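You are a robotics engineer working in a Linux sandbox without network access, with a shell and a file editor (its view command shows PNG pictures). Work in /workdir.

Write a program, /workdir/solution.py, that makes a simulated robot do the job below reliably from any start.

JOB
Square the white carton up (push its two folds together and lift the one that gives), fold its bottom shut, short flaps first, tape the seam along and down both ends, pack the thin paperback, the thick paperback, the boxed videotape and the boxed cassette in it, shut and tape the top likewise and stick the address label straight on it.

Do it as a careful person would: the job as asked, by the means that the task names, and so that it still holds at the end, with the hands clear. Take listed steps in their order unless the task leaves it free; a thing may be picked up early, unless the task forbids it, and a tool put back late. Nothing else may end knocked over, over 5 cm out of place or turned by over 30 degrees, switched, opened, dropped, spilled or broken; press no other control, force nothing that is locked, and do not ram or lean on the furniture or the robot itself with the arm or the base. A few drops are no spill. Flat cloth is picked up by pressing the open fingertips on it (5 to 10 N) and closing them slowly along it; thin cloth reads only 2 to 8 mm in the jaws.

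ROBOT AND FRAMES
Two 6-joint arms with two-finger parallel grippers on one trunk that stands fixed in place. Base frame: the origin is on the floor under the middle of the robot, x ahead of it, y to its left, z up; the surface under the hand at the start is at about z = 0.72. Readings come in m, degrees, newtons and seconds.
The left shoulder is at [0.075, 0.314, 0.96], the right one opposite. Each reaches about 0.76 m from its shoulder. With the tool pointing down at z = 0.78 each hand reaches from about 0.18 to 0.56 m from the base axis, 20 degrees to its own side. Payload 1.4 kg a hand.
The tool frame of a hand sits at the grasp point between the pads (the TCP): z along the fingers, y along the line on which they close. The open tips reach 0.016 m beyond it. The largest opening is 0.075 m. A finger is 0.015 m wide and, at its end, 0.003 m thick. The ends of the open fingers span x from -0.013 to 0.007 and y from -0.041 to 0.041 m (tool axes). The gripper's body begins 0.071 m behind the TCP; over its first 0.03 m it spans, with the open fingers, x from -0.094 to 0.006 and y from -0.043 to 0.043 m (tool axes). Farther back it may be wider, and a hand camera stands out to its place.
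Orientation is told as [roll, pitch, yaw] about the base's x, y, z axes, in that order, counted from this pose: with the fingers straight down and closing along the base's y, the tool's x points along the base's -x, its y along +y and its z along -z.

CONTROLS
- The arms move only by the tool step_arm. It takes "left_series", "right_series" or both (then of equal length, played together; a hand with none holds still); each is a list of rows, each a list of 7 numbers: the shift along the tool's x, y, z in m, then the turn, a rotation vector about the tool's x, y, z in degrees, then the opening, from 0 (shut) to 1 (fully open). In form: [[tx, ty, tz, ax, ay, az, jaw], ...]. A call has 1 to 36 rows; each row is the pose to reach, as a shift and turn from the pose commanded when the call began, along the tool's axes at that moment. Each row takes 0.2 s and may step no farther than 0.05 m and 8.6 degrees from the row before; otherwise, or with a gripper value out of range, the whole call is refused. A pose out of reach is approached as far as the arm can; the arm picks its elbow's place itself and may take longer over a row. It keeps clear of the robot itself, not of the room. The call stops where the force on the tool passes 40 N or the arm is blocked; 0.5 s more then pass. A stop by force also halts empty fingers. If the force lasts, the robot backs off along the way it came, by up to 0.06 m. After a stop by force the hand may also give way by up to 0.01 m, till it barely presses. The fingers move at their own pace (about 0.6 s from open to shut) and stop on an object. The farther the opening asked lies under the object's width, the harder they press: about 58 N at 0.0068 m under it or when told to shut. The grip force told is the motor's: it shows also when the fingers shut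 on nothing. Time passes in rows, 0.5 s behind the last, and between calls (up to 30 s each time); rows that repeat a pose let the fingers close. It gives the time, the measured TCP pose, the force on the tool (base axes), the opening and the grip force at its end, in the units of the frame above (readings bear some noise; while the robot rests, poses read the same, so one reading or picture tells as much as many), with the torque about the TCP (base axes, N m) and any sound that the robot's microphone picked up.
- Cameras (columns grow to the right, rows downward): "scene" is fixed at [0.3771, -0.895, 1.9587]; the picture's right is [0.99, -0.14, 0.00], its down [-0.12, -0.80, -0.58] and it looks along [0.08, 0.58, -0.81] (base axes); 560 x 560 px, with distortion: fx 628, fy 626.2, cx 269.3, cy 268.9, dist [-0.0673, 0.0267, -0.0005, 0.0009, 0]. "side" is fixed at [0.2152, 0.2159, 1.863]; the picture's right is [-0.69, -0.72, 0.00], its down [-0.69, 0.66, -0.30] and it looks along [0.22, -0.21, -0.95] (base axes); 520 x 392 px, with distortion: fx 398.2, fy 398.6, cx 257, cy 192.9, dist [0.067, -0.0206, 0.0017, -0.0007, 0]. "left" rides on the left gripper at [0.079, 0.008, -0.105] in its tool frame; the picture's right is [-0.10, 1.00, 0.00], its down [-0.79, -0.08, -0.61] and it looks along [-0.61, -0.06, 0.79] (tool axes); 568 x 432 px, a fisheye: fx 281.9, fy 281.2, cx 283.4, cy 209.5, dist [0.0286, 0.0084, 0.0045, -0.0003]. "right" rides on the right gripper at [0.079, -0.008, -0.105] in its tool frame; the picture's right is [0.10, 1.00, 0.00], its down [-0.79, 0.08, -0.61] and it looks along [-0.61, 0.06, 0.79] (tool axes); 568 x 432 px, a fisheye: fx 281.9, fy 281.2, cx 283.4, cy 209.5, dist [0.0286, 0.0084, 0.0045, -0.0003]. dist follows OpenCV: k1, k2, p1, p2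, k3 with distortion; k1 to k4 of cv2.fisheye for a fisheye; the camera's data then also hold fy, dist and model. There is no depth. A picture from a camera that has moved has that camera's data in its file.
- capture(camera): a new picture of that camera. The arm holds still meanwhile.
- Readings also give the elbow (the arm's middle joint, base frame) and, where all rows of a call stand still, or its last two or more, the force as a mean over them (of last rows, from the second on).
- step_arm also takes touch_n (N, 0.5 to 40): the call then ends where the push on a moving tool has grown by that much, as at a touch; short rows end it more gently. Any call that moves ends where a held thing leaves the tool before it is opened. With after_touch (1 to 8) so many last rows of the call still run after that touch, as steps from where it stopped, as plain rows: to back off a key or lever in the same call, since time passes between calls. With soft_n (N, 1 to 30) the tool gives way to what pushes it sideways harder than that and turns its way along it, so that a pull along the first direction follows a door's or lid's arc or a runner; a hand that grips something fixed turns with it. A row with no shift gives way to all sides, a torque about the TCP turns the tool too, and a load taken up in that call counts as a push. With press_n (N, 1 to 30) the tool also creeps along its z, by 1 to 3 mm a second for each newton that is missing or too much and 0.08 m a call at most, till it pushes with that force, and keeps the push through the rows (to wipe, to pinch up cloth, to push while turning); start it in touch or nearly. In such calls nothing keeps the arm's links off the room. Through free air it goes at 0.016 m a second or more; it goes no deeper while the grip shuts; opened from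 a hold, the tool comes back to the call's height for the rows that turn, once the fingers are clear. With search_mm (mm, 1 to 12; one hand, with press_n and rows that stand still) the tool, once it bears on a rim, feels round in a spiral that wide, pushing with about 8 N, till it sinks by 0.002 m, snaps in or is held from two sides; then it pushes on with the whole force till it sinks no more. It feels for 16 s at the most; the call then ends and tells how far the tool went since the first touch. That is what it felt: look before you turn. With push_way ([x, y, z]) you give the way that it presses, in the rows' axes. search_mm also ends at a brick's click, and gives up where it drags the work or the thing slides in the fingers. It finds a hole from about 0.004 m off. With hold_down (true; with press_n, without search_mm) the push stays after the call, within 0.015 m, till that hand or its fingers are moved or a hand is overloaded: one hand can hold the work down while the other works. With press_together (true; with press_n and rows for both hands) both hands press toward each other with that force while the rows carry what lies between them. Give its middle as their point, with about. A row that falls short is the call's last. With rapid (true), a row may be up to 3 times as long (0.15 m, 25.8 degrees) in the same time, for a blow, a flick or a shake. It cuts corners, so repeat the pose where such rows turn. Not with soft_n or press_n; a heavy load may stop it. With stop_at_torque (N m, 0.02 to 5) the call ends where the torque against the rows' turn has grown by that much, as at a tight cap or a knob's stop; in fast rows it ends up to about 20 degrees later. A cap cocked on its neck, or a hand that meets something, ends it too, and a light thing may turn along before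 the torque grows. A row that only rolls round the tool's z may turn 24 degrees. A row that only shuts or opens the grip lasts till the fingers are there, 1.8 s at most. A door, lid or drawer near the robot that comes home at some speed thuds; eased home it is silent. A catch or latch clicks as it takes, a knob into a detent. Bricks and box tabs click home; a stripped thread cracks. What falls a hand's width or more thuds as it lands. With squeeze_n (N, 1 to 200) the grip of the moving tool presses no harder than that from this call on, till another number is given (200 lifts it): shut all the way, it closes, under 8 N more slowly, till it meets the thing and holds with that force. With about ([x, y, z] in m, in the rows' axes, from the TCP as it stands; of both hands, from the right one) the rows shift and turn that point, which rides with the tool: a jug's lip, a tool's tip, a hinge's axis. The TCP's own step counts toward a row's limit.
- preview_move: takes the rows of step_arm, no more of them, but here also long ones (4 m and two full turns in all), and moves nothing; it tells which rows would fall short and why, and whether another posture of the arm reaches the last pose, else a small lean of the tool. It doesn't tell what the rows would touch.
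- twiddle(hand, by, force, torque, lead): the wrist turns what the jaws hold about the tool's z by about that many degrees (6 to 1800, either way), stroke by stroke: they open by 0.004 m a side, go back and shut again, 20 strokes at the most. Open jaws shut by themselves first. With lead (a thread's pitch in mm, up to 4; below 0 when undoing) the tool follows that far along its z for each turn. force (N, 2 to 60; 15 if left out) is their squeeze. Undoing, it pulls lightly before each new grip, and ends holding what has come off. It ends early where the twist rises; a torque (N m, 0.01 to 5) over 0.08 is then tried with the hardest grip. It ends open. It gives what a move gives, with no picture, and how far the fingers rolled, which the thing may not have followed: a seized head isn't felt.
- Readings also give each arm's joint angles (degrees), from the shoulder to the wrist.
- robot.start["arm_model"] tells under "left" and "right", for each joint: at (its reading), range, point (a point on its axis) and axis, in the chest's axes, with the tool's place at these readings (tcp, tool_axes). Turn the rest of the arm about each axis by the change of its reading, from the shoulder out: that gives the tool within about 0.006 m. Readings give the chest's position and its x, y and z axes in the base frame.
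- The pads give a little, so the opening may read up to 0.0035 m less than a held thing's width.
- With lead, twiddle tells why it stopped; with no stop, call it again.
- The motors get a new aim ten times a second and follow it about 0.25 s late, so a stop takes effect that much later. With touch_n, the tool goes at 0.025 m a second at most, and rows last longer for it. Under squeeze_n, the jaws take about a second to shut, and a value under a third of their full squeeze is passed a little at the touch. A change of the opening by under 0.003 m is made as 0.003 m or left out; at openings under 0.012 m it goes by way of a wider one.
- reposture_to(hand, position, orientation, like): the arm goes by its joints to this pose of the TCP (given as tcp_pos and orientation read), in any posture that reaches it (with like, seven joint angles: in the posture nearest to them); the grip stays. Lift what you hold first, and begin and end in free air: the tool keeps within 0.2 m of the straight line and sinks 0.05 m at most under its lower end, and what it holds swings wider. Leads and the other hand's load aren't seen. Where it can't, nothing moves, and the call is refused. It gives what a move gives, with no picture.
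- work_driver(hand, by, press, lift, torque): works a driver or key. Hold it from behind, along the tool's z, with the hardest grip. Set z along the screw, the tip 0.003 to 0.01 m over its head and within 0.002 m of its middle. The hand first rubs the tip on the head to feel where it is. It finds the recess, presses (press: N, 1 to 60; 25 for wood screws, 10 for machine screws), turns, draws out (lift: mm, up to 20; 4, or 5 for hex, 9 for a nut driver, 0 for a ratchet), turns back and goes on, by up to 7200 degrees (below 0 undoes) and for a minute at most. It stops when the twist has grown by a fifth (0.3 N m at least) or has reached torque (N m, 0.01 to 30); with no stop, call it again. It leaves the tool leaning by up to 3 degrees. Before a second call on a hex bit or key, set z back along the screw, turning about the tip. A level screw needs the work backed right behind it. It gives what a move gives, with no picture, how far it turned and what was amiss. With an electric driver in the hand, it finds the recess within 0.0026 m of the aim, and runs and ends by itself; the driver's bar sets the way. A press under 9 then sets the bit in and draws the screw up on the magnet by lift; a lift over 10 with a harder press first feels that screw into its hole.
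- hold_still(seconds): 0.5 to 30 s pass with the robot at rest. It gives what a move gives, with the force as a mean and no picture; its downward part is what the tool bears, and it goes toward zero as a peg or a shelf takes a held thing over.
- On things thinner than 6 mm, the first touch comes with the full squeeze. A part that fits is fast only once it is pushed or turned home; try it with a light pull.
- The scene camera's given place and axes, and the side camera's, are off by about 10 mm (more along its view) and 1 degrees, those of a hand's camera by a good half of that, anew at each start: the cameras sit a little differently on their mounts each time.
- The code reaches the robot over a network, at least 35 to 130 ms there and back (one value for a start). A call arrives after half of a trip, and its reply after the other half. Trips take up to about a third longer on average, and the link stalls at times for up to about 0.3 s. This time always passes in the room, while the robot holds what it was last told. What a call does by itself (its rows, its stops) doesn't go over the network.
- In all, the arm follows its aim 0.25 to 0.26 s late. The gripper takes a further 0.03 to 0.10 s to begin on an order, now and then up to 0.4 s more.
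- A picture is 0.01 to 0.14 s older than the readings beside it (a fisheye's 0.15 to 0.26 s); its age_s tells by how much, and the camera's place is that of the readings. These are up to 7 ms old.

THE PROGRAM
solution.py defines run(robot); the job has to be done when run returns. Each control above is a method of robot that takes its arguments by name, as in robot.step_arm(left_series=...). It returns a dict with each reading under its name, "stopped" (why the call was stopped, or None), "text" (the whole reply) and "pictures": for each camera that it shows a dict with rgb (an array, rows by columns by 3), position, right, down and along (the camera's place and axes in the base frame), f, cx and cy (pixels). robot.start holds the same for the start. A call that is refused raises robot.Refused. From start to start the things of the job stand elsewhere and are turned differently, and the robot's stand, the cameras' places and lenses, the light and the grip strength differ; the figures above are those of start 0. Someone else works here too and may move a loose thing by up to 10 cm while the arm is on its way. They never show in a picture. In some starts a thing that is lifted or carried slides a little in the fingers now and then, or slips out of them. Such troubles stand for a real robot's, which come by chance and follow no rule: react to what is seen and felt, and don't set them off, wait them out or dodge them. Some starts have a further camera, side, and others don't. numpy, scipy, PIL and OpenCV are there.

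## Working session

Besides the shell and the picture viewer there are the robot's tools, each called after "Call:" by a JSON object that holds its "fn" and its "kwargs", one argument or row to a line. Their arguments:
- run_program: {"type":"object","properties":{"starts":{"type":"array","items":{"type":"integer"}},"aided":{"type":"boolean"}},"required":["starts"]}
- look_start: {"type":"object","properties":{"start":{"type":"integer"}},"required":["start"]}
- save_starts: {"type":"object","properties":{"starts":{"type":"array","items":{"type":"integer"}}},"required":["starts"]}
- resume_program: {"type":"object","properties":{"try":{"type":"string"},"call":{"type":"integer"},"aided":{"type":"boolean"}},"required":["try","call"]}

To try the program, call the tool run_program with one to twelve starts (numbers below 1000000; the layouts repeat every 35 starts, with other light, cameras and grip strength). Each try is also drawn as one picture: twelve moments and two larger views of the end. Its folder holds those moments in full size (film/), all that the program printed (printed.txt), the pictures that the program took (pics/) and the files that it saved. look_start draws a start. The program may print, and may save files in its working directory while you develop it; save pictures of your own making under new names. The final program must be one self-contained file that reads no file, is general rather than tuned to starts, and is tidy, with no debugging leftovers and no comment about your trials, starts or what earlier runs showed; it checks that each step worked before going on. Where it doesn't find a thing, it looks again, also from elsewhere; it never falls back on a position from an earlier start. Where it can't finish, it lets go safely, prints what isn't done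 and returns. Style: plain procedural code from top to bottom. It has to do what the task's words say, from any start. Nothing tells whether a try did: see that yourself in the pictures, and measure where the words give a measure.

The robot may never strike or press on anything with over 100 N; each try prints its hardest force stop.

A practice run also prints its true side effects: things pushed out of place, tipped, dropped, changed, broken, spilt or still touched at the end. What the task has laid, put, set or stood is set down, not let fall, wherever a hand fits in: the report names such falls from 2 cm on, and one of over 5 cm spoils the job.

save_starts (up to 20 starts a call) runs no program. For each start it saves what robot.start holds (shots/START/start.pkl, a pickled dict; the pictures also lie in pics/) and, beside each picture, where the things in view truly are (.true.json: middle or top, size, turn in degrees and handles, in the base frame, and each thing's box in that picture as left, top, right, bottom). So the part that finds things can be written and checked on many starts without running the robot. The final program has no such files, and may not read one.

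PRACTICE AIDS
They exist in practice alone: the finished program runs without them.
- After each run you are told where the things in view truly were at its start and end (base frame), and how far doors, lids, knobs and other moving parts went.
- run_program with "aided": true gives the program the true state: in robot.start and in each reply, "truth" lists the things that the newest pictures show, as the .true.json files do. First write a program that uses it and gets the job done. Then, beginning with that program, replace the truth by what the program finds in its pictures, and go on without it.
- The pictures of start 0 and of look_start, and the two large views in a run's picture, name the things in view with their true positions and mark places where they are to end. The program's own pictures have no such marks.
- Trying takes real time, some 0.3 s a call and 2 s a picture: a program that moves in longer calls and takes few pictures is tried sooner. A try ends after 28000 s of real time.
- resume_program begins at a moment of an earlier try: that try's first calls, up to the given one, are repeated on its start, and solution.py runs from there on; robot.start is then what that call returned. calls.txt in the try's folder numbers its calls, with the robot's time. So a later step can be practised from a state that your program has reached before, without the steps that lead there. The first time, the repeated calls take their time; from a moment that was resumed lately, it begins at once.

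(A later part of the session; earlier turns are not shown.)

Call:
{"fn": "run_program", "kwargs": {
  "starts": [167,150,166,148,155,145,165,136,134,154],
  "aided": true
}}

```text
start 167: the program ran to its end; ended at 1197 s after 835 calls; force stops 0; side effects: none; picture: runs/129_start167/film.png
truly, at the start (base frame, m): white carton middle [0.446, 0.068, 0.722], turned -84.0 degrees; thin paperback middle [0.417, 0.274, 0.782], turned 88.0 degrees; white carton inside top [0.389, 0.062, 0.798], turned -84.0 degrees; thick paperback middle [0.418, 0.33, 0.783], turned 88.0 degrees; boxed videotape middle [0.42, 0.39, 0.78], turned 88.0 degrees; boxed cassette middle [0.422, 0.443, 0.763], turned 88.0 degrees; address label middle [0.485, -0.428, 0.803], turned -80.0 degrees; white carton back bottom flap middle [0.36, -0.091, 0.731], turned to 0.0 degrees (shut 90.0, open 0.0); white carton left bottom flap middle [0.346, 0.093, 0.728], turned to 0.0 degrees (shut 90.0, open 0.0); white carton front bottom flap middle [0.345, 0.058, 0.722], turned to 0.0 degrees (shut 90.0, open 0.0); order rack middle [0.419, 0.358, 0.735], turned 88.0 degrees; white carton left wall middle [0.443, 0.103, 0.728], turned to 2.0 degrees (shut 90.0, open 0.0); white carton back wall middle [0.461, -0.081, 0.731], turned to 178.0 degrees (shut 90.0, open 0.0); white carton left top flap middle [0.54, 0.112, 0.728], turned to 0.0 degrees (shut 90.0, open 0.0); white carton front top flap middle [0.547, 0.078, 0.722], turned to 0.0 degrees (shut 90.0, open 0.0); white carton back top flap middle [0.562, -0.072, 0.731], turned to 0.0 degrees (shut 90.0, open 0.0)
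truly, at the end (base frame, m): white carton middle [0.515, -0.028, 0.785], turned -95.0 degrees; address label middle [0.421, -0.021, 0.85], turned -5.0 degrees; white carton right top flap middle [0.432, -0.095, 0.844], turned to 89.9 degrees (shut 90.0, open 0.0); white carton left top flap middle [0.445, 0.051, 0.844], turned to 89.9 degrees (shut 90.0, open 0.0); white carton back top flap middle [0.4, -0.019, 0.848], turned to 90.2 degrees (shut 90.0, open 0.0); white carton right wall middle [0.429, -0.134, 0.785], turned to 89.8 degrees (shut 90.0, open 0.0); white carton left wall middle [0.448, 0.089, 0.785], turned to 89.8 degrees (shut 90.0, open 0.0); white carton front top flap middle [0.477, -0.025, 0.848], turned to 90.2 degrees (shut 90.0, open 0.0); white carton back wall middle [0.362, -0.016, 0.785], turned to 90.2 degrees (shut 90.0, open 0.0); order rack middle [0.419, 0.358, 0.735], turned 88.0 degrees; blue tape gun middle [0.522, -0.279, 0.757], turned 12.0 degrees; label feeder middle [0.511, -0.424, 0.765], turned -80.0 degrees; taping board middle [0.537, -0.35, 0.724], turned -80.0 degrees
truly, parts that move: white carton back bottom flap turns from 90 (shut) to 0 (open) degrees: 0 at the start, -18.1 to 90.3 on the way, 90 at the end; white carton left bottom flap turns from 90 (shut) to 0 (open) degrees: 0 at the start, 0 to 107.5 on the way, 89.7 at the end; white carton front bottom flap turns from 90 (shut) to 0 (open) degrees: 0 at the start, -2.1 to 90.3 on the way, 90 at the end; white carton left wall turns from 90 (shut) to 0 (open) degrees: 2 at the start, 2 to 135.1 on the way, 89.8 at the end; white carton back wall turns from 90 (shut) to 0 (open) degrees: 178 at the start, 45 to 178 on the way, 90.2 at the end; white carton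 left top flap turns from 90 (shut) to 0 (open) degrees: 0 at the start, 0 to 94.1 on the way, 89.9 at the end; white carton front top flap turns from 90 (shut) to 0 (open) degrees: 0 at the start, -13.9 to 90.3 on the way, 90.2 at the end; white carton back top flap turns from 90 (shut) to 0 (open) degrees: 0 at the start, 0 to 90.3 on the way, 90.2 at the end
The carton is packed, taped and labelled.

start 150: the program ran to its end; ended at 1127 s after 766 calls; force stops 0; side effects: none; picture: runs/129_start150/film.png
truly, at the start (base frame, m): white carton middle [0.428, 0.04, 0.722], turned -74.0 degrees; thin paperback middle [0.43, 0.245, 0.782], turned 103.0 degrees; white carton inside top [0.373, 0.024, 0.798], turned -74.0 degrees; thick paperback middle [0.417, 0.299, 0.783], turned 103.0 degrees; boxed videotape middle [0.403, 0.357, 0.78], turned 103.0 degrees; boxed cassette middle [0.391, 0.409, 0.763], turned 103.0 degrees; address label middle [0.387, -0.458, 0.803], turned -89.0 degrees; label feeder middle [0.413, -0.458, 0.765], turned -89.0 degrees; taping board middle [0.45, -0.389, 0.724], turned -89.0 degrees; blue tape gun middle [0.448, -0.315, 0.757], turned 3.0 degrees; order rack middle [0.41, 0.327, 0.735], turned 103.0 degrees; white carton back bottom flap middle [0.372, -0.132, 0.731], turned to 0.0 degrees (shut 90.0, open 0.0); white carton back wall middle [0.469, -0.104, 0.731], turned to 178.0 degrees (shut 90.0, open 0.0)
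truly, at the end (base frame, m): white carton middle [0.494, -0.043, 0.785], turned -94.0 degrees; address label middle [0.398, -0.034, 0.85], turned -4.0 degrees; white carton right top flap middle [0.412, -0.111, 0.844], turned to 89.9 degrees (shut 90.0, open 0.0); white carton back top flap middle [0.379, -0.034, 0.848], turned to 90.2 degrees (shut 90.0, open 0.0); white carton right wall middle [0.408, -0.149, 0.785], turned to 89.8 degrees (shut 90.0, open 0.0); white carton left top flap middle [0.423, 0.036, 0.844], turned to 89.9 degrees (shut 90.0, open 0.0); white carton front top flap middle [0.456, -0.04, 0.848], turned to 90.1 degrees (shut 90.0, open 0.0); white carton left wall middle [0.426, 0.074, 0.785], turned to 89.8 degrees (shut 90.0, open 0.0); white carton back wall middle [0.34, -0.031, 0.785], turned to 90.2 degrees (shut 90.0, open 0.0); blue tape gun middle [0.443, -0.316, 0.757], turned 3.0 degrees; order rack middle [0.411, 0.327, 0.735], turned 103.0 degrees; taping board middle [0.451, -0.389, 0.724], turned -89.0 degrees; label feeder middle [0.413, -0.458, 0.765], turned -89.0 degrees
truly, parts that move: white carton back bottom flap turns from 90 (shut) to 0 (open) degrees: 0 at the start, -12.9 to 90.3 on the way, 90 at the end; white carton back wall turns from 90 (shut) to 0 (open) degrees: 178 at the start, 45 to 178 on the way, 90.2 at the end; white carton right bottom flap turns from 90 (shut) to 0 (open) degrees: -0 at the start, -0 to 124.5 on the way, 89.7 at the end; white carton right wall turns from 90 (shut) to 0 (open) degrees: 2 at the start, 2 to 135 on the way, 89.8 at the end; white carton left bottom flap turns from 90 (shut) to 0 (open) degrees: 0 at the start, 0 to 107.6 on the way, 89.7 at the end; white carton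 front bottom flap turns from 90 (shut) to 0 (open) degrees: 0 at the start, -1.5 to 90.3 on the way, 90.1 at the end; white carton left wall turns from 90 (shut) to 0 (open) degrees: 2 at the start, 2 to 135 on the way, 89.8 at the end; white carton left top flap turns from 90 (shut) to 0 (open) degrees: 0 at the start, 0 to 94.1 on the way, 89.9 at the end
The carton is packed, taped and labelled.

start 166: the program ran to its end; ended at 1196 s after 796 calls; force stops 0; side effects: none; picture: runs/129_start166/film.png
truly, at the start (base frame, m): white carton middle [0.455, 0.063, 0.722], turned -75.0 degrees; thin paperback middle [0.329, 0.349, 0.782], turned -15.0 degrees; white carton inside top [0.4, 0.049, 0.798], turned -75.0 degrees; thick paperback middle [0.383, 0.335, 0.783], turned -15.0 degrees; boxed videotape middle [0.44, 0.319, 0.78], turned -15.0 degrees; boxed cassette middle [0.491, 0.305, 0.763], turned -15.0 degrees; address label middle [0.394, -0.455, 0.803], turned -89.0 degrees; label feeder middle [0.42, -0.455, 0.765], turned -89.0 degrees; order rack middle [0.41, 0.327, 0.735], turned -15.0 degrees; white carton left bottom flap middle [0.352, 0.072, 0.728], turned to 0.0 degrees (shut 90.0, open 0.0); taping board middle [0.458, -0.386, 0.724], turned -89.0 degrees; blue tape gun middle [0.455, -0.312, 0.757], turned 3.0 degrees; white carton left wall middle [0.446, 0.097, 0.728], turned to 2.0 degrees (shut 90.0, open 0.0); white carton front bottom flap middle [0.357, 0.037, 0.722], turned to 0.0 degrees (shut 90.0, open 0.0); white carton left top flap middle [0.54, 0.123, 0.728], turned to 0.0 degrees (shut 90.0, open 0.0); white carton front top flap middle [0.553, 0.09, 0.722], turned to 0.0 degrees (shut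 90.0, open 0.0)
truly, at the end (base frame, m): white carton middle [0.485, -0.032, 0.785], turned -94.0 degrees; address label middle [0.392, -0.025, 0.85], turned -3.0 degrees; white carton right top flap middle [0.404, -0.101, 0.844], turned to 89.9 degrees (shut 90.0, open 0.0); white carton back top flap middle [0.37, -0.025, 0.848], turned to 90.2 degrees (shut 90.0, open 0.0); white carton left top flap middle [0.413, 0.046, 0.844], turned to 89.9 degrees (shut 90.0, open 0.0); white carton right wall middle [0.402, -0.139, 0.785], turned to 89.9 degrees (shut 90.0, open 0.0); white carton left wall middle [0.415, 0.084, 0.785], turned to 89.9 degrees (shut 90.0, open 0.0); white carton front top flap middle [0.447, -0.03, 0.848], turned to 90.2 degrees (shut 90.0, open 0.0); white carton back wall middle [0.332, -0.023, 0.785], turned to 90.1 degrees (shut 90.0, open 0.0); order rack middle [0.41, 0.327, 0.735], turned -15.0 degrees; blue tape gun middle [0.455, -0.313, 0.757], turned 3.0 degrees; label feeder middle [0.42, -0.455, 0.765], turned -89.0 degrees; taping board middle [0.458, -0.386, 0.724], turned -89.0 degrees
truly, parts that move: white carton left bottom flap turns from 90 (shut) to 0 (open) degrees: 0 at the start, -0.6 to 105.7 on the way, 89.7 at the end; white carton left wall turns from 90 (shut) to 0 (open) degrees: 2 at the start, 2 to 135 on the way, 89.9 at the end; white carton front bottom flap turns from 90 (shut) to 0 (open) degrees: 0 at the start, -1.5 to 90.3 on the way, 90 at the end; white carton left top flap turns from 90 (shut) to 0 (open) degrees: 0 at the start, 0 to 94.1 on the way, 89.9 at the end; white carton front top flap turns from 90 (shut) to 0 (open) degrees: 0 at the start, -8.4 to 90.3 on the way, 90.2 at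 the end; white carton right bottom flap turns from 90 (shut) to 0 (open) degrees: -0 at the start, -0.5 to 121.1 on the way, 89.7 at the end; white carton back bottom flap turns from 90 (shut) to 0 (open) degrees: 0 at the start, -11.4 to 90.3 on the way, 90 at the end; white carton back wall turns from 90 (shut) to 0 (open) degrees: 178 at the start, 45 to 178 on the way, 90.1 at the end
The carton is packed, taped and labelled.

start 148: the program ran to its end; ended at 1412 s after 923 calls; force stops 0; side effects: none; picture: runs/129_start148/film.png
truly, at the start (base frame, m): white carton middle [0.406, 0.115, 0.722], turned -94.0 degrees; thin paperback middle [0.517, 0.347, 0.782], turned 143.0 degrees; white carton inside top [0.349, 0.119, 0.798], turned -94.0 degrees; thick paperback middle [0.472, 0.38, 0.783], turned 143.0 degrees; boxed videotape middle [0.424, 0.416, 0.78], turned 143.0 degrees; boxed cassette middle [0.382, 0.448, 0.763], turned 143.0 degrees; address label middle [0.394, -0.394, 0.803], turned -92.0 degrees; white carton back bottom flap middle [0.295, -0.028, 0.731], turned to 0.0 degrees (shut 90.0, open 0.0); white carton back wall middle [0.397, -0.035, 0.731], turned to 178.0 degrees (shut 90.0, open 0.0); white carton front bottom flap middle [0.305, 0.122, 0.722], turned to 0.0 degrees (shut 90.0, open 0.0); white carton left bottom flap middle [0.311, 0.156, 0.728], turned to 0.0 degrees (shut 90.0, open 0.0); white carton left wall middle [0.409, 0.15, 0.728], turned to 2.0 degrees (shut 90.0, open 0.0); white carton back top flap middle [0.498, -0.041, 0.731], turned to 0.0 degrees (shut 90.0, open 0.0); white carton front top flap middle [0.507, 0.108, 0.722], turned to 0.0 degrees (shut 90.0, open 0.0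); white carton left top flap middle [0.506, 0.144, 0.728], turned to 0.0 degrees (shut 90.0, open 0.0); order rack middle [0.45, 0.397, 0.735], turned 143.0 degrees
truly, at the end (base frame, m): white carton middle [0.502, -0.032, 0.785], turned -90.0 degrees; address label middle [0.405, -0.028, 0.85], turned -1.0 degrees; white carton right top flap middle [0.425, -0.106, 0.844], turned to 89.8 degrees (shut 90.0, open 0.0); white carton back top flap middle [0.386, -0.032, 0.848], turned to 90.1 degrees (shut 90.0, open 0.0); white carton left top flap middle [0.425, 0.042, 0.844], turned to 89.8 degrees (shut 90.0, open 0.0); white carton right wall middle [0.425, -0.144, 0.785], turned to 89.8 degrees (shut 90.0, open 0.0); white carton left wall middle [0.425, 0.08, 0.785], turned to 89.8 degrees (shut 90.0, open 0.0); white carton front top flap middle [0.463, -0.032, 0.848], turned to 90.1 degrees (shut 90.0, open 0.0); white carton back wall middle [0.348, -0.032, 0.785], turned to 90.2 degrees (shut 90.0, open 0.0); blue tape gun middle [0.462, -0.256, 0.757], turned -1.0 degrees; label feeder middle [0.42, -0.395, 0.765], turned -92.0 degrees; taping board middle [0.462, -0.329, 0.724], turned -92.0 degrees; order rack middle [0.45, 0.397, 0.735], turned 143.0 degrees
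truly, parts that move: white carton back bottom flap turns from 90 (shut) to 0 (open) degrees: 0 at the start, -18.4 to 90.3 on the way, 89.9 at the end; white carton back wall turns from 90 (shut) to 0 (open) degrees: 178 at the start, 45 to 178 on the way, 90.2 at the end; white carton front bottom flap turns from 90 (shut) to 0 (open) degrees: 0 at the start, -1.5 to 90.3 on the way, 90.1 at the end; white carton left bottom flap turns from 90 (shut) to 0 (open) degrees: 0 at the start, -1 to 105.6 on the way, 89.7 at the end; white carton left wall turns from 90 (shut) to 0 (open) degrees: 2 at the start, 2 to 135 on the way, 89.8 at the end; white carton back top flap turns from 90 (shut) to 0 (open) degrees: 0 at the start, -1.9 to 90.3 on the way, 90.1 at the end; white carton front top flap turns from 90 (shut) to 0 (open) degrees: 0 at the start, -10.2 to 90.3 on the way, 90.1 at the end; white carton left top flap turns from 90 (shut) to 0 (open) degrees: 0 at the start, 0 to 94.1 on the way, 89.8 at the end
The carton is packed, taped and labelled.

start 155: the program ran to its end; ended at 1195 s after 832 calls; force stops 0; side effects: none; picture: runs/129_start155/film.png
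truly, at the start (base frame, m): white carton middle [0.484, 0.135, 0.722], turned -65.0 degrees; thin paperback middle [0.465, 0.397, 0.782], turned -179.0 degrees; white carton inside top [0.432, 0.111, 0.798], turned -65.0 degrees; thick paperback middle [0.409, 0.396, 0.783], turned -179.0 degrees; boxed videotape middle [0.35, 0.396, 0.78], turned -179.0 degrees; boxed cassette middle [0.297, 0.395, 0.763], turned -179.0 degrees; address label middle [0.397, -0.404, 0.803], turned -92.0 degrees; white carton front bottom flap middle [0.393, 0.092, 0.722], turned to 0.0 degrees (shut 90.0, open 0.0); white carton left bottom flap middle [0.381, 0.125, 0.728], turned to 0.0 degrees (shut 90.0, open 0.0); white carton back bottom flap middle [0.457, -0.044, 0.731], turned to 0.0 degrees (shut 90.0, open 0.0); order rack middle [0.381, 0.396, 0.735], turned -179.0 degrees; white carton left wall middle [0.469, 0.167, 0.728], turned to 2.0 degrees (shut 90.0, open 0.0); white carton back wall middle [0.548, 0.0, 0.731], turned to 178.0 degrees (shut 90.0, open 0.0); blue tape gun middle [0.466, -0.265, 0.757], turned 0.0 degrees; white carton left top flap middle [0.557, 0.209, 0.728], turned to 0.0 degrees (shut 90.0, open 0.0)
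truly, at the end (base frame, m): white carton middle [0.489, -0.026, 0.785], turned -96.0 degrees; address label middle [0.389, -0.02, 0.85], turned -7.0 degrees; white carton right top flap middle [0.404, -0.091, 0.844], turned to 89.9 degrees (shut 90.0, open 0.0); white carton left top flap middle [0.42, 0.056, 0.844], turned to 89.8 degrees (shut 90.0, open 0.0); white carton right wall middle [0.4, -0.129, 0.785], turned to 89.9 degrees (shut 90.0, open 0.0); white carton back top flap middle [0.374, -0.013, 0.848], turned to 90.2 degrees (shut 90.0, open 0.0); white carton left wall middle [0.425, 0.094, 0.785], turned to 89.9 degrees (shut 90.0, open 0.0); white carton front top flap middle [0.451, -0.022, 0.848], turned to 90.1 degrees (shut 90.0, open 0.0); white carton back wall middle [0.336, -0.009, 0.785], turned to 90.1 degrees (shut 90.0, open 0.0); blue tape gun middle [0.467, -0.266, 0.757], turned -1.0 degrees; label feeder middle [0.423, -0.405, 0.765], turned -92.0 degrees; order rack middle [0.382, 0.396, 0.735], turned -179.0 degrees; taping board middle [0.465, -0.339, 0.724], turned -92.0 degrees
truly, parts that move: white carton front bottom flap turns from 90 (shut) to 0 (open) degrees: 0 at the start, -3 to 90.3 on the way, 90.1 at the end; white carton left bottom flap turns from 90 (shut) to 0 (open) degrees: 0 at the start, 0 to 105.6 on the way, 89.7 at the end; white carton back bottom flap turns from 90 (shut) to 0 (open) degrees: 0 at the start, -10.9 to 90.3 on the way, 90 at the end; white carton left wall turns from 90 (shut) to 0 (open) degrees: 2 at the start, 2 to 135 on the way, 89.9 at the end; white carton back wall turns from 90 (shut) to 0 (open) degrees: 178 at the start, 45 to 178 on the way, 90.1 at the end; white carton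 left top flap turns from 90 (shut) to 0 (open) degrees: 0 at the start, 0 to 94 on the way, 89.8 at the end; white carton right bottom flap turns from 90 (shut) to 0 (open) degrees: -0 at the start, -1.3 to 124.2 on the way, 89.7 at the end; white carton front top flap turns from 90 (shut) to 0 (open) degrees: 0 at the start, -13.9 to 90.3 on the way, 90.1 at the end
The carton is packed, taped and labelled.

start 145: the program ran to its end; ended at 1231 s after 834 calls; force stops 0; side effects: none; picture: runs/129_start145/film.png
truly, at the start (base frame, m): white carton middle [0.428, 0.072, 0.722], turned -99.0 degrees; thin paperback middle [0.488, 0.433, 0.782], turned -137.0 degrees; white carton inside top [0.372, 0.08, 0.798], turned -99.0 degrees; thick paperback middle [0.447, 0.395, 0.783], turned -137.0 degrees; boxed videotape middle [0.404, 0.354, 0.78], turned -137.0 degrees; boxed cassette middle [0.365, 0.318, 0.763], turned -137.0 degrees; address label middle [0.346, -0.41, 0.803], turned -90.0 degrees; label feeder middle [0.372, -0.41, 0.765], turned -90.0 degrees; taping board middle [0.41, -0.342, 0.724], turned -90.0 degrees; blue tape gun middle [0.408, -0.268, 0.757], turned 2.0 degrees; order rack middle [0.427, 0.375, 0.735], turned -137.0 degrees; white carton right bottom flap middle [0.304, -0.097, 0.724], turned to -0.0 degrees (shut 90.0, open 0.0); white carton right wall middle [0.401, -0.112, 0.724], turned to 2.0 degrees (shut 90.0, open 0.0); white carton back bottom flap middle [0.306, -0.061, 0.731], turned to 0.0 degrees (shut 90.0, open 0.0); white carton back wall middle [0.406, -0.077, 0.731], turned to 178.0 degrees (shut 90.0, open 0.0); white carton back top flap middle [0.506, -0.092, 0.731], turned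 to 0.0 degrees (shut 90.0, open 0.0)
truly, at the end (base frame, m): white carton middle [0.488, -0.04, 0.785], turned -93.0 degrees; address label middle [0.387, -0.036, 0.85], turned -4.0 degrees; white carton right top flap middle [0.407, -0.11, 0.844], turned to 89.9 degrees (shut 90.0, open 0.0); white carton back top flap middle [0.373, -0.034, 0.848], turned to 90.2 degrees (shut 90.0, open 0.0); white carton right wall middle [0.405, -0.148, 0.785], turned to 89.8 degrees (shut 90.0, open 0.0); white carton left top flap middle [0.416, 0.037, 0.844], turned to 89.9 degrees (shut 90.0, open 0.0); white carton front top flap middle [0.45, -0.038, 0.848], turned to 90.1 degrees (shut 90.0, open 0.0); white carton back wall middle [0.335, -0.032, 0.785], turned to 90.2 degrees (shut 90.0, open 0.0); white carton left wall middle [0.418, 0.076, 0.785], turned to 89.8 degrees (shut 90.0, open 0.0); blue tape gun middle [0.409, -0.267, 0.757], turned 1.0 degrees; label feeder middle [0.372, -0.41, 0.765], turned -90.0 degrees; taping board middle [0.41, -0.342, 0.724], turned -90.0 degrees; order rack middle [0.427, 0.376, 0.735], turned -137.0 degrees
truly, parts that move: white carton right bottom flap turns from 90 (shut) to 0 (open) degrees: -0 at the start, -0.8 to 119.4 on the way, 89.7 at the end; white carton right wall turns from 90 (shut) to 0 (open) degrees: 2 at the start, 2 to 135 on the way, 89.8 at the end; white carton back bottom flap turns from 90 (shut) to 0 (open) degrees: 0 at the start, -13.7 to 90.3 on the way, 90 at the end; white carton back wall turns from 90 (shut) to 0 (open) degrees: 178 at the start, 45 to 178 on the way, 90.2 at the end; white carton back top flap turns from 90 (shut) to 0 (open) degrees: 0 at the start, -1.5 to 90.3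 on the way, 90.2 at the end; white carton front bottom flap turns from 90 (shut) to 0 (open) degrees: 0 at the start, -5.2 to 90.3 on the way, 90 at the end; white carton left bottom flap turns from 90 (shut) to 0 (open) degrees: 0 at the start, 0 to 106.1 on the way, 89.7 at the end; white carton left wall turns from 90 (shut) to 0 (open) degrees: 2 at the start, 2 to 135 on the way, 89.8 at the end
The carton is packed, taped and labelled.

start 165: the program ran to its end; ended at 432 s after 244 calls; force stops 0; side effects: none; picture: runs/129_start165/film.png
truly, at the start (base frame, m): white carton middle [0.39, -0.027, 0.722], turned -93.0 degrees; thin paperback middle [0.417, 0.339, 0.782], turned -60.0 degrees; white carton inside top [0.333, -0.025, 0.798], turned -93.0 degrees; thick paperback middle [0.445, 0.29, 0.783], turned -60.0 degrees; boxed videotape middle [0.475, 0.239, 0.78], turned -60.0 degrees; boxed cassette middle [0.501, 0.193, 0.763], turned -60.0 degrees; address label middle [0.354, -0.523, 0.803], turned -84.0 degrees; label feeder middle [0.38, -0.521, 0.765], turned -84.0 degrees; blue tape gun middle [0.404, -0.376, 0.757], turned 8.0 degrees; taping board middle [0.412, -0.45, 0.724], turned -84.0 degrees; white carton right bottom flap middle [0.284, -0.207, 0.724], turned to -0.0 degrees (shut 90.0, open 0.0); white carton right wall middle [0.381, -0.212, 0.724], turned to 2.0 degrees (shut 90.0, open 0.0); white carton back bottom flap middle [0.281, -0.172, 0.731], turned to 0.0 degrees (shut 90.0, open 0.0); white carton back wall middle [0.383, -0.177, 0.731], turned to 178.0 degrees (shut 90.0, open 0.0); order rack middle [0.459, 0.266, 0.735], turned -60.0 degrees; white carton back top flap middle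 [0.484, -0.182, 0.731], turned to 0.0 degrees (shut 90.0, open 0.0)
truly, at the end (base frame, m): white carton middle [0.617, 0.027, 0.859], turned 9.0 degrees; thin paperback middle [0.417, 0.339, 0.782], turned -60.0 degrees; white carton inside top [0.605, 0.103, 0.916], turned 9.0 degrees; thick paperback middle [0.445, 0.291, 0.783], turned -60.0 degrees; boxed videotape middle [0.475, 0.239, 0.78], turned -60.0 degrees; boxed cassette middle [0.502, 0.193, 0.763], turned -60.0 degrees; address label middle [0.354, -0.523, 0.803], turned -84.0 degrees; white carton left wall middle [0.495, 0.085, 0.859], turned to 89.3 degrees (shut 90.0, open 0.0); white carton left bottom flap middle [0.533, 0.091, 0.921], turned to 85.3 degrees (shut 90.0, open 0.0); white carton back bottom flap middle [0.598, 0.154, 0.951], turned to 41.1 degrees (shut 90.0, open 0.0); blue tape gun middle [0.404, -0.376, 0.757], turned 8.0 degrees; white carton back wall middle [0.594, 0.179, 0.859], turned to 90.7 degrees (shut 90.0, open 0.0); order rack middle [0.459, 0.266, 0.735], turned -60.0 degrees; white carton left top flap middle [0.496, 0.085, 0.762], turned to 1.3 degrees (shut 90.0, open 0.0); white carton front bottom flap middle [0.616, 0.032, 0.96], turned to 7.5 degrees (shut 90.0, open 0.0); white carton back top flap middle [0.594, 0.178, 0.758], turned to 1.3 degrees (shut 90.0, open 0.0)
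truly, parts that move: white carton right bottom flap turns from 90 (shut) to 0 (open) degrees: -0 at the start, -0.1 to 124.9 on the way, 86.8 at the end; white carton right wall turns from 90 (shut) to 0 (open) degrees: 2 at the start, 2 to 135 on the way, 89.3 at the end; white carton back bottom flap turns from 90 (shut) to 0 (open) degrees: 0 at the start, -14.3 to 74.8 on the way, 41.1 at the end; white carton back wall turns from 90 (shut) to 0 (open) degrees: 178 at the start, 45 to 178 on the way, 90.7 at the end; white carton back top flap turns from 90 (shut) to 0 (open) degrees: 0 at the start, -0.7 to 1.7 on the way, 1.3 at the end; white carton left bottom flap turns from 90 (shut) to 0 (open) degrees: 0 at the start, -0.9 to 106.4 on the way, 85.3 at the end; white carton front bottom flap turns from 90 (shut) to 0 (open) degrees: 0 at the start, -1.5 to 7.5 on the way, 7.5 at the end; white carton left wall turns from 90 (shut) to 0 (open) degrees: 2 at the start, 2 to 135 on the way, 89.3 at the end
Stopped: the carton was moved. Not done: fold the long bottom flaps, tape the bottom, lay the carton down, stand the carton on its bottom, pack the thin paperback, pack the thick paperback, pack the boxed videotape, pack the boxed cassette, crease the near top flap, fold the short top flaps, fold the long top flaps, tape the top, put the tape gun back, stick the label on.

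start 136: the program ran to its end; ended at 1138 s after 791 calls; force stops 0; side effects: none; picture: runs/129_start136/film.png
truly, at the start (base frame, m): white carton middle [0.485, 0.079, 0.722], turned -65.0 degrees; thin paperback middle [0.416, 0.325, 0.782], turned 17.0 degrees; white carton inside top [0.433, 0.055, 0.798], turned -65.0 degrees; thick paperback middle [0.469, 0.341, 0.783], turned 17.0 degrees; boxed videotape middle [0.526, 0.358, 0.78], turned 17.0 degrees; boxed cassette middle [0.577, 0.374, 0.763], turned 17.0 degrees; address label middle [0.434, -0.424, 0.803], turned -80.0 degrees; white carton left bottom flap middle [0.382, 0.07, 0.728], turned to 0.0 degrees (shut 90.0, open 0.0); white carton front bottom flap middle [0.393, 0.037, 0.722], turned to 0.0 degrees (shut 90.0, open 0.0); white carton back bottom flap middle [0.456, -0.1, 0.731], turned to 0.0 degrees (shut 90.0, open 0.0); white carton left wall middle [0.471, 0.111, 0.728], turned to 2.0 degrees (shut 90.0, open 0.0); white carton back wall middle [0.548, -0.057, 0.731], turned to 178.0 degrees (shut 90.0, open 0.0); blue tape gun middle [0.471, -0.273, 0.757], turned 12.0 degrees; order rack middle [0.496, 0.349, 0.735], turned 17.0 degrees; white carton left top flap middle [0.559, 0.152, 0.728], turned to 0.0 degrees (shut 90.0, open 0.0); white carton front top flap middle [0.577, 0.122, 0.722], turned to 0.0 degrees (shut 90.0, open 0.0)
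truly, at the end (base frame, m): white carton middle [0.488, -0.026, 0.785], turned -95.0 degrees; address label middle [0.391, -0.019, 0.85], turned -5.0 degrees; white carton right top flap middle [0.405, -0.093, 0.844], turned to 89.9 degrees (shut 90.0, open 0.0); white carton left top flap middle [0.417, 0.054, 0.844], turned to 89.8 degrees (shut 90.0, open 0.0); white carton right wall middle [0.402, -0.131, 0.785], turned to 89.7 degrees (shut 90.0, open 0.0); white carton back top flap middle [0.373, -0.017, 0.848], turned to 90.2 degrees (shut 90.0, open 0.0); white carton left wall middle [0.42, 0.092, 0.785], turned to 89.7 degrees (shut 90.0, open 0.0); white carton front top flap middle [0.45, -0.023, 0.848], turned to 90.1 degrees (shut 90.0, open 0.0); white carton back wall middle [0.334, -0.014, 0.785], turned to 90.3 degrees (shut 90.0, open 0.0); blue tape gun middle [0.469, -0.275, 0.757], turned 13.0 degrees; label feeder middle [0.46, -0.42, 0.765], turned -80.0 degrees; taping board middle [0.486, -0.346, 0.724], turned -80.0 degrees; order rack middle [0.496, 0.349, 0.735], turned 17.0 degrees
truly, parts that move: white carton left bottom flap turns from 90 (shut) to 0 (open) degrees: 0 at the start, 0 to 104.5 on the way, 89.7 at the end; white carton front bottom flap turns from 90 (shut) to 0 (open) degrees: 0 at the start, -1.5 to 90.3 on the way, 90.1 at the end; white carton back bottom flap turns from 90 (shut) to 0 (open) degrees: 0 at the start, -21.5 to 90.3 on the way, 90 at the end; white carton left wall turns from 90 (shut) to 0 (open) degrees: 2 at the start, 2 to 135.1 on the way, 89.7 at the end; white carton back wall turns from 90 (shut) to 0 (open) degrees: 178 at the start, 45 to 178 on the way, 90.3 at the end; white carton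 left top flap turns from 90 (shut) to 0 (open) degrees: 0 at the start, 0 to 94.1 on the way, 89.8 at the end; white carton front top flap turns from 90 (shut) to 0 (open) degrees: 0 at the start, -13.6 to 90.3 on the way, 90.1 at the end; white carton right bottom flap turns from 90 (shut) to 0 (open) degrees: -0 at the start, -0 to 116.3 on the way, 89.7 at the end
The carton is packed, taped and labelled.

start 134: the program ran to its end; ended at 834 s after 580 calls; force stops 6, the hardest at 46 N; side effects: none; picture: runs/129_start134/film.png
truly, at the start (base frame, m): white carton middle [0.435, 0.138, 0.722], turned -62.0 degrees; thin paperback middle [0.308, 0.381, 0.782], turned 11.0 degrees; white carton inside top [0.385, 0.112, 0.798], turned -62.0 degrees; thick paperback middle [0.363, 0.392, 0.783], turned 11.0 degrees; boxed videotape middle [0.422, 0.403, 0.78], turned 11.0 degrees; boxed cassette middle [0.474, 0.413, 0.763], turned 11.0 degrees; address label middle [0.391, -0.409, 0.803], turned -90.0 degrees; white carton front bottom flap middle [0.346, 0.091, 0.722], turned to 0.0 degrees (shut 90.0, open 0.0); white carton left bottom flap middle [0.333, 0.124, 0.728], turned to 0.0 degrees (shut 90.0, open 0.0); white carton back bottom flap middle [0.416, -0.041, 0.731], turned to 0.0 degrees (shut 90.0, open 0.0); white carton left wall middle [0.419, 0.169, 0.728], turned to 2.0 degrees (shut 90.0, open 0.0); order rack middle [0.391, 0.397, 0.735], turned 11.0 degrees; white carton back wall middle [0.505, 0.006, 0.731], turned to 178.0 degrees (shut 90.0, open 0.0); white carton left top flap middle [0.505, 0.215, 0.728], turned to 0.0 degrees (shut 90.0, open 0.0); white carton front top flap middle [0.525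, 0.186, 0.722], turned to 0.0 degrees (shut 90.0, open 0.0); blue tape gun middle [0.455, -0.268, 0.757], turned 2.0 degrees
truly, at the end (base frame, m): white carton middle [0.499, 0.033, 0.785], turned -49.0 degrees; thin paperback middle [0.49, 0.007, 0.781], turned -67.0 degrees; white carton inside top [0.441, -0.017, 0.728], turned -49.0 degrees; thick paperback middle [0.469, -0.008, 0.782], turned -72.0 degrees; boxed videotape middle [0.432, 0.424, 0.78], turned -156.0 degrees; boxed cassette middle [0.486, 0.422, 0.763], turned -163.0 degrees; address label middle [0.391, -0.409, 0.803], turned -90.0 degrees; white carton left top flap middle [0.368, 0.067, 0.882], turned to 0.0 degrees (shut 90.0, open 0.0); white carton back top flap middle [0.384, -0.069, 0.886], turned to 0.0 degrees (shut 90.0, open 0.0); white carton left wall middle [0.368, 0.067, 0.785], turned to 89.1 degrees (shut 90.0, open 0.0); white carton back wall middle [0.384, -0.069, 0.785], turned to 90.9 degrees (shut 90.0, open 0.0); white carton right top flap middle [0.516, -0.103, 0.882], turned to -1.2 degrees (shut 90.0, open 0.0); white carton front top flap middle [0.499, 0.034, 0.886], turned to -1.1 degrees (shut 90.0, open 0.0); blue tape gun middle [0.449, -0.272, 0.757], turned 0.0 degrees; white carton right wall middle [0.515, -0.102, 0.785], turned to 89.1 degrees (shut 90.0, open 0.0); white carton left bottom flap middle [0.394, 0.038, 0.725], turned to 89.8 degrees (shut 90.0, open 0.0)
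truly, parts that move: white carton front bottom flap turns from 90 (shut) to 0 (open) degrees: 0 at the start, -4.3 to 90.3 on the way, 90.1 at the end; white carton left bottom flap turns from 90 (shut) to 0 (open) degrees: 0 at the start, -1 to 103.6 on the way, 89.8 at the end; white carton back bottom flap turns from 90 (shut) to 0 (open) degrees: 0 at the start, -26 to 90.3 on the way, 90.1 at the end; white carton left wall turns from 90 (shut) to 0 (open) degrees: 2 at the start, 2 to 135 on the way, 89.1 at the end; white carton back wall turns from 90 (shut) to 0 (open) degrees: 178 at the start, 45 to 178 on the way, 90.9 at the end; white carton left top flap turns from 90 (shut) to 0 (open) degrees: 0 at the start, 0 to 0 on the way, 0 at the end; white carton front top flap turns from 90 (shut) to 0 (open) degrees: 0 at the start, -15.7 to 3.7 on the way, -1.1 at the end; white carton right bottom flap turns from 90 (shut) to 0 (open) degrees: -0 at the start, -1.6 to 117 on the way, 89.8 at the end
Stopped: the boxed videotape is not gripped. Not done: pack the boxed videotape, pack the boxed cassette, crease the near top flap, fold the short top flaps, fold the long top flaps, tape the top, put the tape gun back, stick the label on.

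start 154: the program ran to its end; ended at 1226 s after 837 calls; force stops 0; side effects: none; picture: runs/129_start154/film.png
truly, at the start (base frame, m): white carton middle [0.487, 0.041, 0.722], turned -80.0 degrees; thin paperback middle [0.624, 0.331, 0.782], turned -178.0 degrees; white carton inside top [0.43, 0.032, 0.798], turned -80.0 degrees; thick paperback middle [0.568, 0.329, 0.783], turned -178.0 degrees; boxed videotape middle [0.509, 0.327, 0.78], turned -178.0 degrees; boxed cassette middle [0.456, 0.325, 0.763], turned -178.0 degrees; address label middle [0.44, -0.452, 0.803], turned -87.0 degrees; white carton front bottom flap middle [0.387, 0.025, 0.722], turned to 0.0 degrees (shut 90.0, open 0.0); white carton back bottom flap middle [0.412, -0.123, 0.731], turned to 0.0 degrees (shut 90.0, open 0.0); white carton left bottom flap middle [0.385, 0.06, 0.728], turned to 0.0 degrees (shut 90.0, open 0.0); white carton back wall middle [0.511, -0.106, 0.731], turned to 178.0 degrees (shut 90.0, open 0.0); white carton left wall middle [0.481, 0.076, 0.728], turned to 2.0 degrees (shut 90.0, open 0.0); blue tape gun middle [0.497, -0.307, 0.757], turned 5.0 degrees; white carton left top flap middle [0.577, 0.092, 0.728], turned to 0.0 degrees (shut 90.0, open 0.0); white carton front top flap middle [0.587, 0.058, 0.722], turned to 0.0 degrees (shut 90.0, open 0.0); white carton back top flap middle [0.611, -0.09, 0.731], turned to 0.0 degrees (shut 90.0, open 0.0)
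truly, at the end (base frame, m): white carton middle [0.533, -0.028, 0.785], turned -94.0 degrees; address label middle [0.441, -0.022, 0.85], turned -6.0 degrees; white carton right top flap middle [0.451, -0.095, 0.844], turned to 89.8 degrees (shut 90.0, open 0.0); white carton back top flap middle [0.418, -0.019, 0.848], turned to 90.2 degrees (shut 90.0, open 0.0); white carton right wall middle [0.448, -0.134, 0.785], turned to 89.6 degrees (shut 90.0, open 0.0); white carton left top flap middle [0.462, 0.051, 0.844], turned to 89.8 degrees (shut 90.0, open 0.0); white carton left wall middle [0.465, 0.09, 0.785], turned to 89.6 degrees (shut 90.0, open 0.0); white carton back wall middle [0.38, -0.016, 0.785], turned to 90.4 degrees (shut 90.0, open 0.0); white carton front top flap middle [0.495, -0.025, 0.848], turned to 90.1 degrees (shut 90.0, open 0.0); blue tape gun middle [0.494, -0.311, 0.757], turned 4.0 degrees; order rack middle [0.536, 0.329, 0.735], turned -177.0 degrees; label feeder middle [0.466, -0.451, 0.765], turned -87.0 degrees; taping board middle [0.502, -0.381, 0.724], turned -87.0 degrees
truly, parts that move: white carton front bottom flap turns from 90 (shut) to 0 (open) degrees: 0 at the start, -3.3 to 90.3 on the way, 90.1 at the end; white carton back bottom flap turns from 90 (shut) to 0 (open) degrees: 0 at the start, -15.3 to 90.3 on the way, 90 at the end; white carton left bottom flap turns from 90 (shut) to 0 (open) degrees: 0 at the start, 0 to 103.8 on the way, 89.7 at the end; white carton back wall turns from 90 (shut) to 0 (open) degrees: 178 at the start, 45 to 178 on the way, 90.4 at the end; white carton left wall turns from 90 (shut) to 0 (open) degrees: 2 at the start, 2 to 135 on the way, 89.6 at the end; white carton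 left top flap turns from 90 (shut) to 0 (open) degrees: 0 at the start, 0 to 94.1 on the way, 89.8 at the end; white carton front top flap turns from 90 (shut) to 0 (open) degrees: 0 at the start, -14.1 to 90.3 on the way, 90.1 at the end; white carton back top flap turns from 90 (shut) to 0 (open) degrees: 0 at the start, -1.6 to 90.3 on the way, 90.2 at the end
The carton is packed, taped and labelled.
```

```bash
cd /workdir && grep -h "find gun" runs/129_*/log.txt | awk 'NR%1==0{print $NF}' | tr '\n' ' '; echo; sed -n '/mark fold the short bottom/,$p' runs/129_start165/log.txt | cut -c1-220; echo; echo =======; sed -n '/mark stand the carton on/,$p' runs/129_start134/log.txt | cut -c1-250
```

```text
0.22 0.81 0.62 0.45 0.65 0.48 0.23 0.75 0.67 0.66 0.52 0.23 0.74 0.73 0.73 0.76 0.21 0.76 0.72 0.73 0.69 0.24 0.65 0.62 0.67 0.48 0.18 0.76 0.7 0.71 0.55 0.22 0.65 0.64 0.65 0.62 0.34 0.21 0.67 0.72 0.75 0.57 0.18 0.67 0.67 0.74 0.5 
#### mark fold the short bottom flaps call 184 t 309.3
   parking [  0.0528   0.1106 -77.9965] 0.015
   bring 0 -0.0061
   carry [  0.442  -0.033 132.015  36.045  40.851   4.132  36.423  34.197  -1.487] -0.0035 0.02
   AGAIN the carton was moved
   bring 0 -0.0752
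   carry [  0.438  -0.042 134.92   38.703  40.274   0.004  30.787  40.101   2.575] -0.0023 0.021
   AGAIN the carton was moved
   bring 0 -0.2941
   carry [  0.435  -0.041 128.792  31.895  32.597  -3.205  22.698  47.744   1.585] -0.0053 0.0156
   AGAIN the carton was moved
   bring 0 -0.5277
   carry [  0.348   0.074 136.986   3.435  40.041   1.071  45.215   3.652  -0.502] -0.0932 -0.0463
   AGAIN the carton was moved
   TROUBLE the carton was moved

=======
#### mark stand the carton on its bottom call 422 t 627.7
   find rack [0.394 0.402] -78.8 0.85
   bring 0 1.0
   !! call 437 step_arm stopped in row 8 (left hand): the force on the tool passed its limit at 46 N (the readings are from after the stop); the commanded pose is now the mea
   gripped thin paperback 0.019 [-1.  0. 17.] [0. 1. 0.]
   in hand 0.9487
   in hand 0.8423
   [over] t=656.3 n=446 at [450. -16. 784.] az 132.2 sh 90 fl [1. 2. 2. 5.] seen 0.91 | err [-0. -1. -1.] 0.6 tilt 90 | b90 l89
   I over n=446: thin [ -9. -19. 293.] y-7 t88
      held [ -9. -22. 294.] 14
#### mark over call 446 t 656.3
   L 447 want [ -5. -20. 288.] err [-1. -3.  1.] [0.5 0.4 0.9] F [-6. -1.  3.] w 0.019
   L 448 want [ -7. -20. 226.] err [5. 3. 2.] [ 0.9 -0.4 -0.2] F [-1. -1.  0.] w 0.019
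   L 449 want [ -8. -20. 182.] err [2. 1. 0.] [ 0.3 -0.   0.3] F [-2. -1.  2.] w 0.019
   L 450 want [ -9. -20. 148.] err [-1. -1.  2.] [-0.   0.4 -0.2] F [10.  2. -5.] w 0.019
   L 451 want [ -9. -20. 114.] err [ 3.  1. -1.] [-0.  -0.7 -0.1] F [ 9.  1. -4.] w 0.019
   L 452 want [ -9. -20.  62.] err [-3.  0.  1.] [-0.2  0.2 -0.2] F [-0. -1.  1.] w 0.019
   L 453 want [ -9. -30.  60.] err [-0.  0.  0.] [-0.5  0.   0.2] F [-0.  1. -0.] w 0.019
   L 454 want [ -9. -30.  52.] err [-1. -0.  4.] [-0.1  0.2  0.1] F [-3. -0.  9.] w 0.019
   I off n=458: thin [-13. -25.  56.] y-10 t90
#### mark pack the thin paperback call 458 t 673.1
   bring 0 1.0
   gripped thick paperback 0.0299 [ 1.  2. -2.] [-0. -0.  0.]
   in hand 0.8574
   in hand 0.4824
   slid 0.5129 [-0.  0. -0.] [0. 0. 0.]
   [over] t=699.9 n=482 at [449. -15. 783.] az 132.5 sh 90 fl [1. 2. 2. 3.] seen 0.94 | err [ 1. -1. -3.] 1.0 tilt 90 | l89
   I over n=482: thick [  1.  10. 293.] y-9 t88
      held [  3.   9. 293.] 14
#### mark over call 482 t 699.9
   L 483 want [ -4.  12. 290.] err [ 4. -4.  3.] [ 0.6 -0.3  0.2] F [10.  1. -8.] w 0.0299
   L 484 want [ -6.  12. 228.] err [ 1.  2. -0.] [ 0.4 -0.5 -0. ] F [ 9.  1. -6.] w 0.0299
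   L 485 want [ -8.  12. 183.] err [0. 1. 3.] [0.3 0.4 0.2] F [ 2.  0. -1.] w 0.0299
   L 486 want [ -9.  12. 149.] err [ 0.  1. -0.] [0.2 0.  0.3] F [ 5.  1. -3.] w 0.0299
   L 487 want [ -9.  12. 115.] err [-1.  1.  0.] [ 0.2 -0.1  0.2] F [10.  1. -4.] w 0.0299
   L 488 want [-9. 12. 63.] err [-3.  1.  3.] [-0.   0.3 -0.2] F [ 1. -0. -0.] w 0.0299
   L 489 want [ -9. -30.  61.] err [-4. -0.  1.] [-0.3  0.8  0.6] F [11.  4. -3.] w 0.0299
   L 490 want [ -9. -30.  53.] err [-4.  0.  5.] [-0.2  1.1  0.2] F [-4.  0.  8.] w 0.0299
   I off n=494: thin [-15. -54.  58.] y-20 t90 thick [-12. -28.  59.] y-25 t90
#### mark pack the thick paperback call 494 t 718.6
   find rack [0.392 0.4  ] -78.8 0.48
   bring 0 1.0
   !! call 510 step_arm stopped in row 4 (left hand): the force on the tool passed its limit at 43 N (the readings are from after the stop); the commanded pose is now the mea
   gripped boxed videotape 0.0 [-4.  3. 22.] [1. 3. 0.]
   find rack [0.396 0.401] -79.5 0.52
   along boxed videotape [-1. -4.  0.] 0.6923
   !! call 521 step_arm stopped in row 8 (left hand): the force on the tool passed its limit at 42 N (the readings are from after the stop); the commanded pose is now the mea
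   gripped boxed videotape 0.0 [ 1. -3. 25.] [-0.  1. -0.]
   find rack [0.398 0.402] -79.5 0.58
   along boxed videotape [-3. -5.  0.] 0.7943
   !! call 533 step_arm stopped in row 5 (left hand): the force on the tool passed its limit at 43 N (the readings are from after the stop); the commanded pose is now the mea
   gripped boxed videotape 0.0 [-4. -8. 23.] [-1.  3. -0.]
   find rack [0.398 0.404] -80.0 0.48
   along boxed videotape [-4. -3.  0.] 0.7762
   !! call 545 step_arm stopped in row 3 (left hand): the force on the tool passed its limit at 44 N (the readings are from after the stop); the commanded pose is now the mea
   gripped boxed videotape 0.0 [-4. -4. 23.] [-1.  3. -0.]
   find rack [0.4   0.406] -80.2 0.47
   along boxed videotape [-6. -4.  0.] 0.6478
   !! call 557 step_arm stopped in row 3 (left hand): the force on the tool passed its limit at 45 N (the readings are from after the stop); the commanded pose is now the mea
   gripped boxed videotape 0.0 [-6. -3. 22.] [-0.  3. -0.]
   find rack [0.405 0.411] -81.8 0.47
   TROUBLE the boxed videotape is not gripped
   find gun [ 0.277 -0.359] 52.7 0.48
   room at gun 0.0208
   G taken n 574 handle [ 275. -357.  757.] 53.0 0 w 0.0218 grip [17.  0. -4.] true [18. -3. -4.] rot [ 0.  -0.1  0. ] err [-1.  1.  0.] q [ -3.  22. 139.  20.  90. -55.]
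   G carried 0.025 n 576 handle [ 371. -289.  785.] 1.0 1 w 0.0218 grip [17.  0. -4.] true [19.  1. -4.] rot [ 0.  -0.2  0.5] err [ 2. -1.  2.] q [  2.  35. 106.  38.  90.   0.]
```

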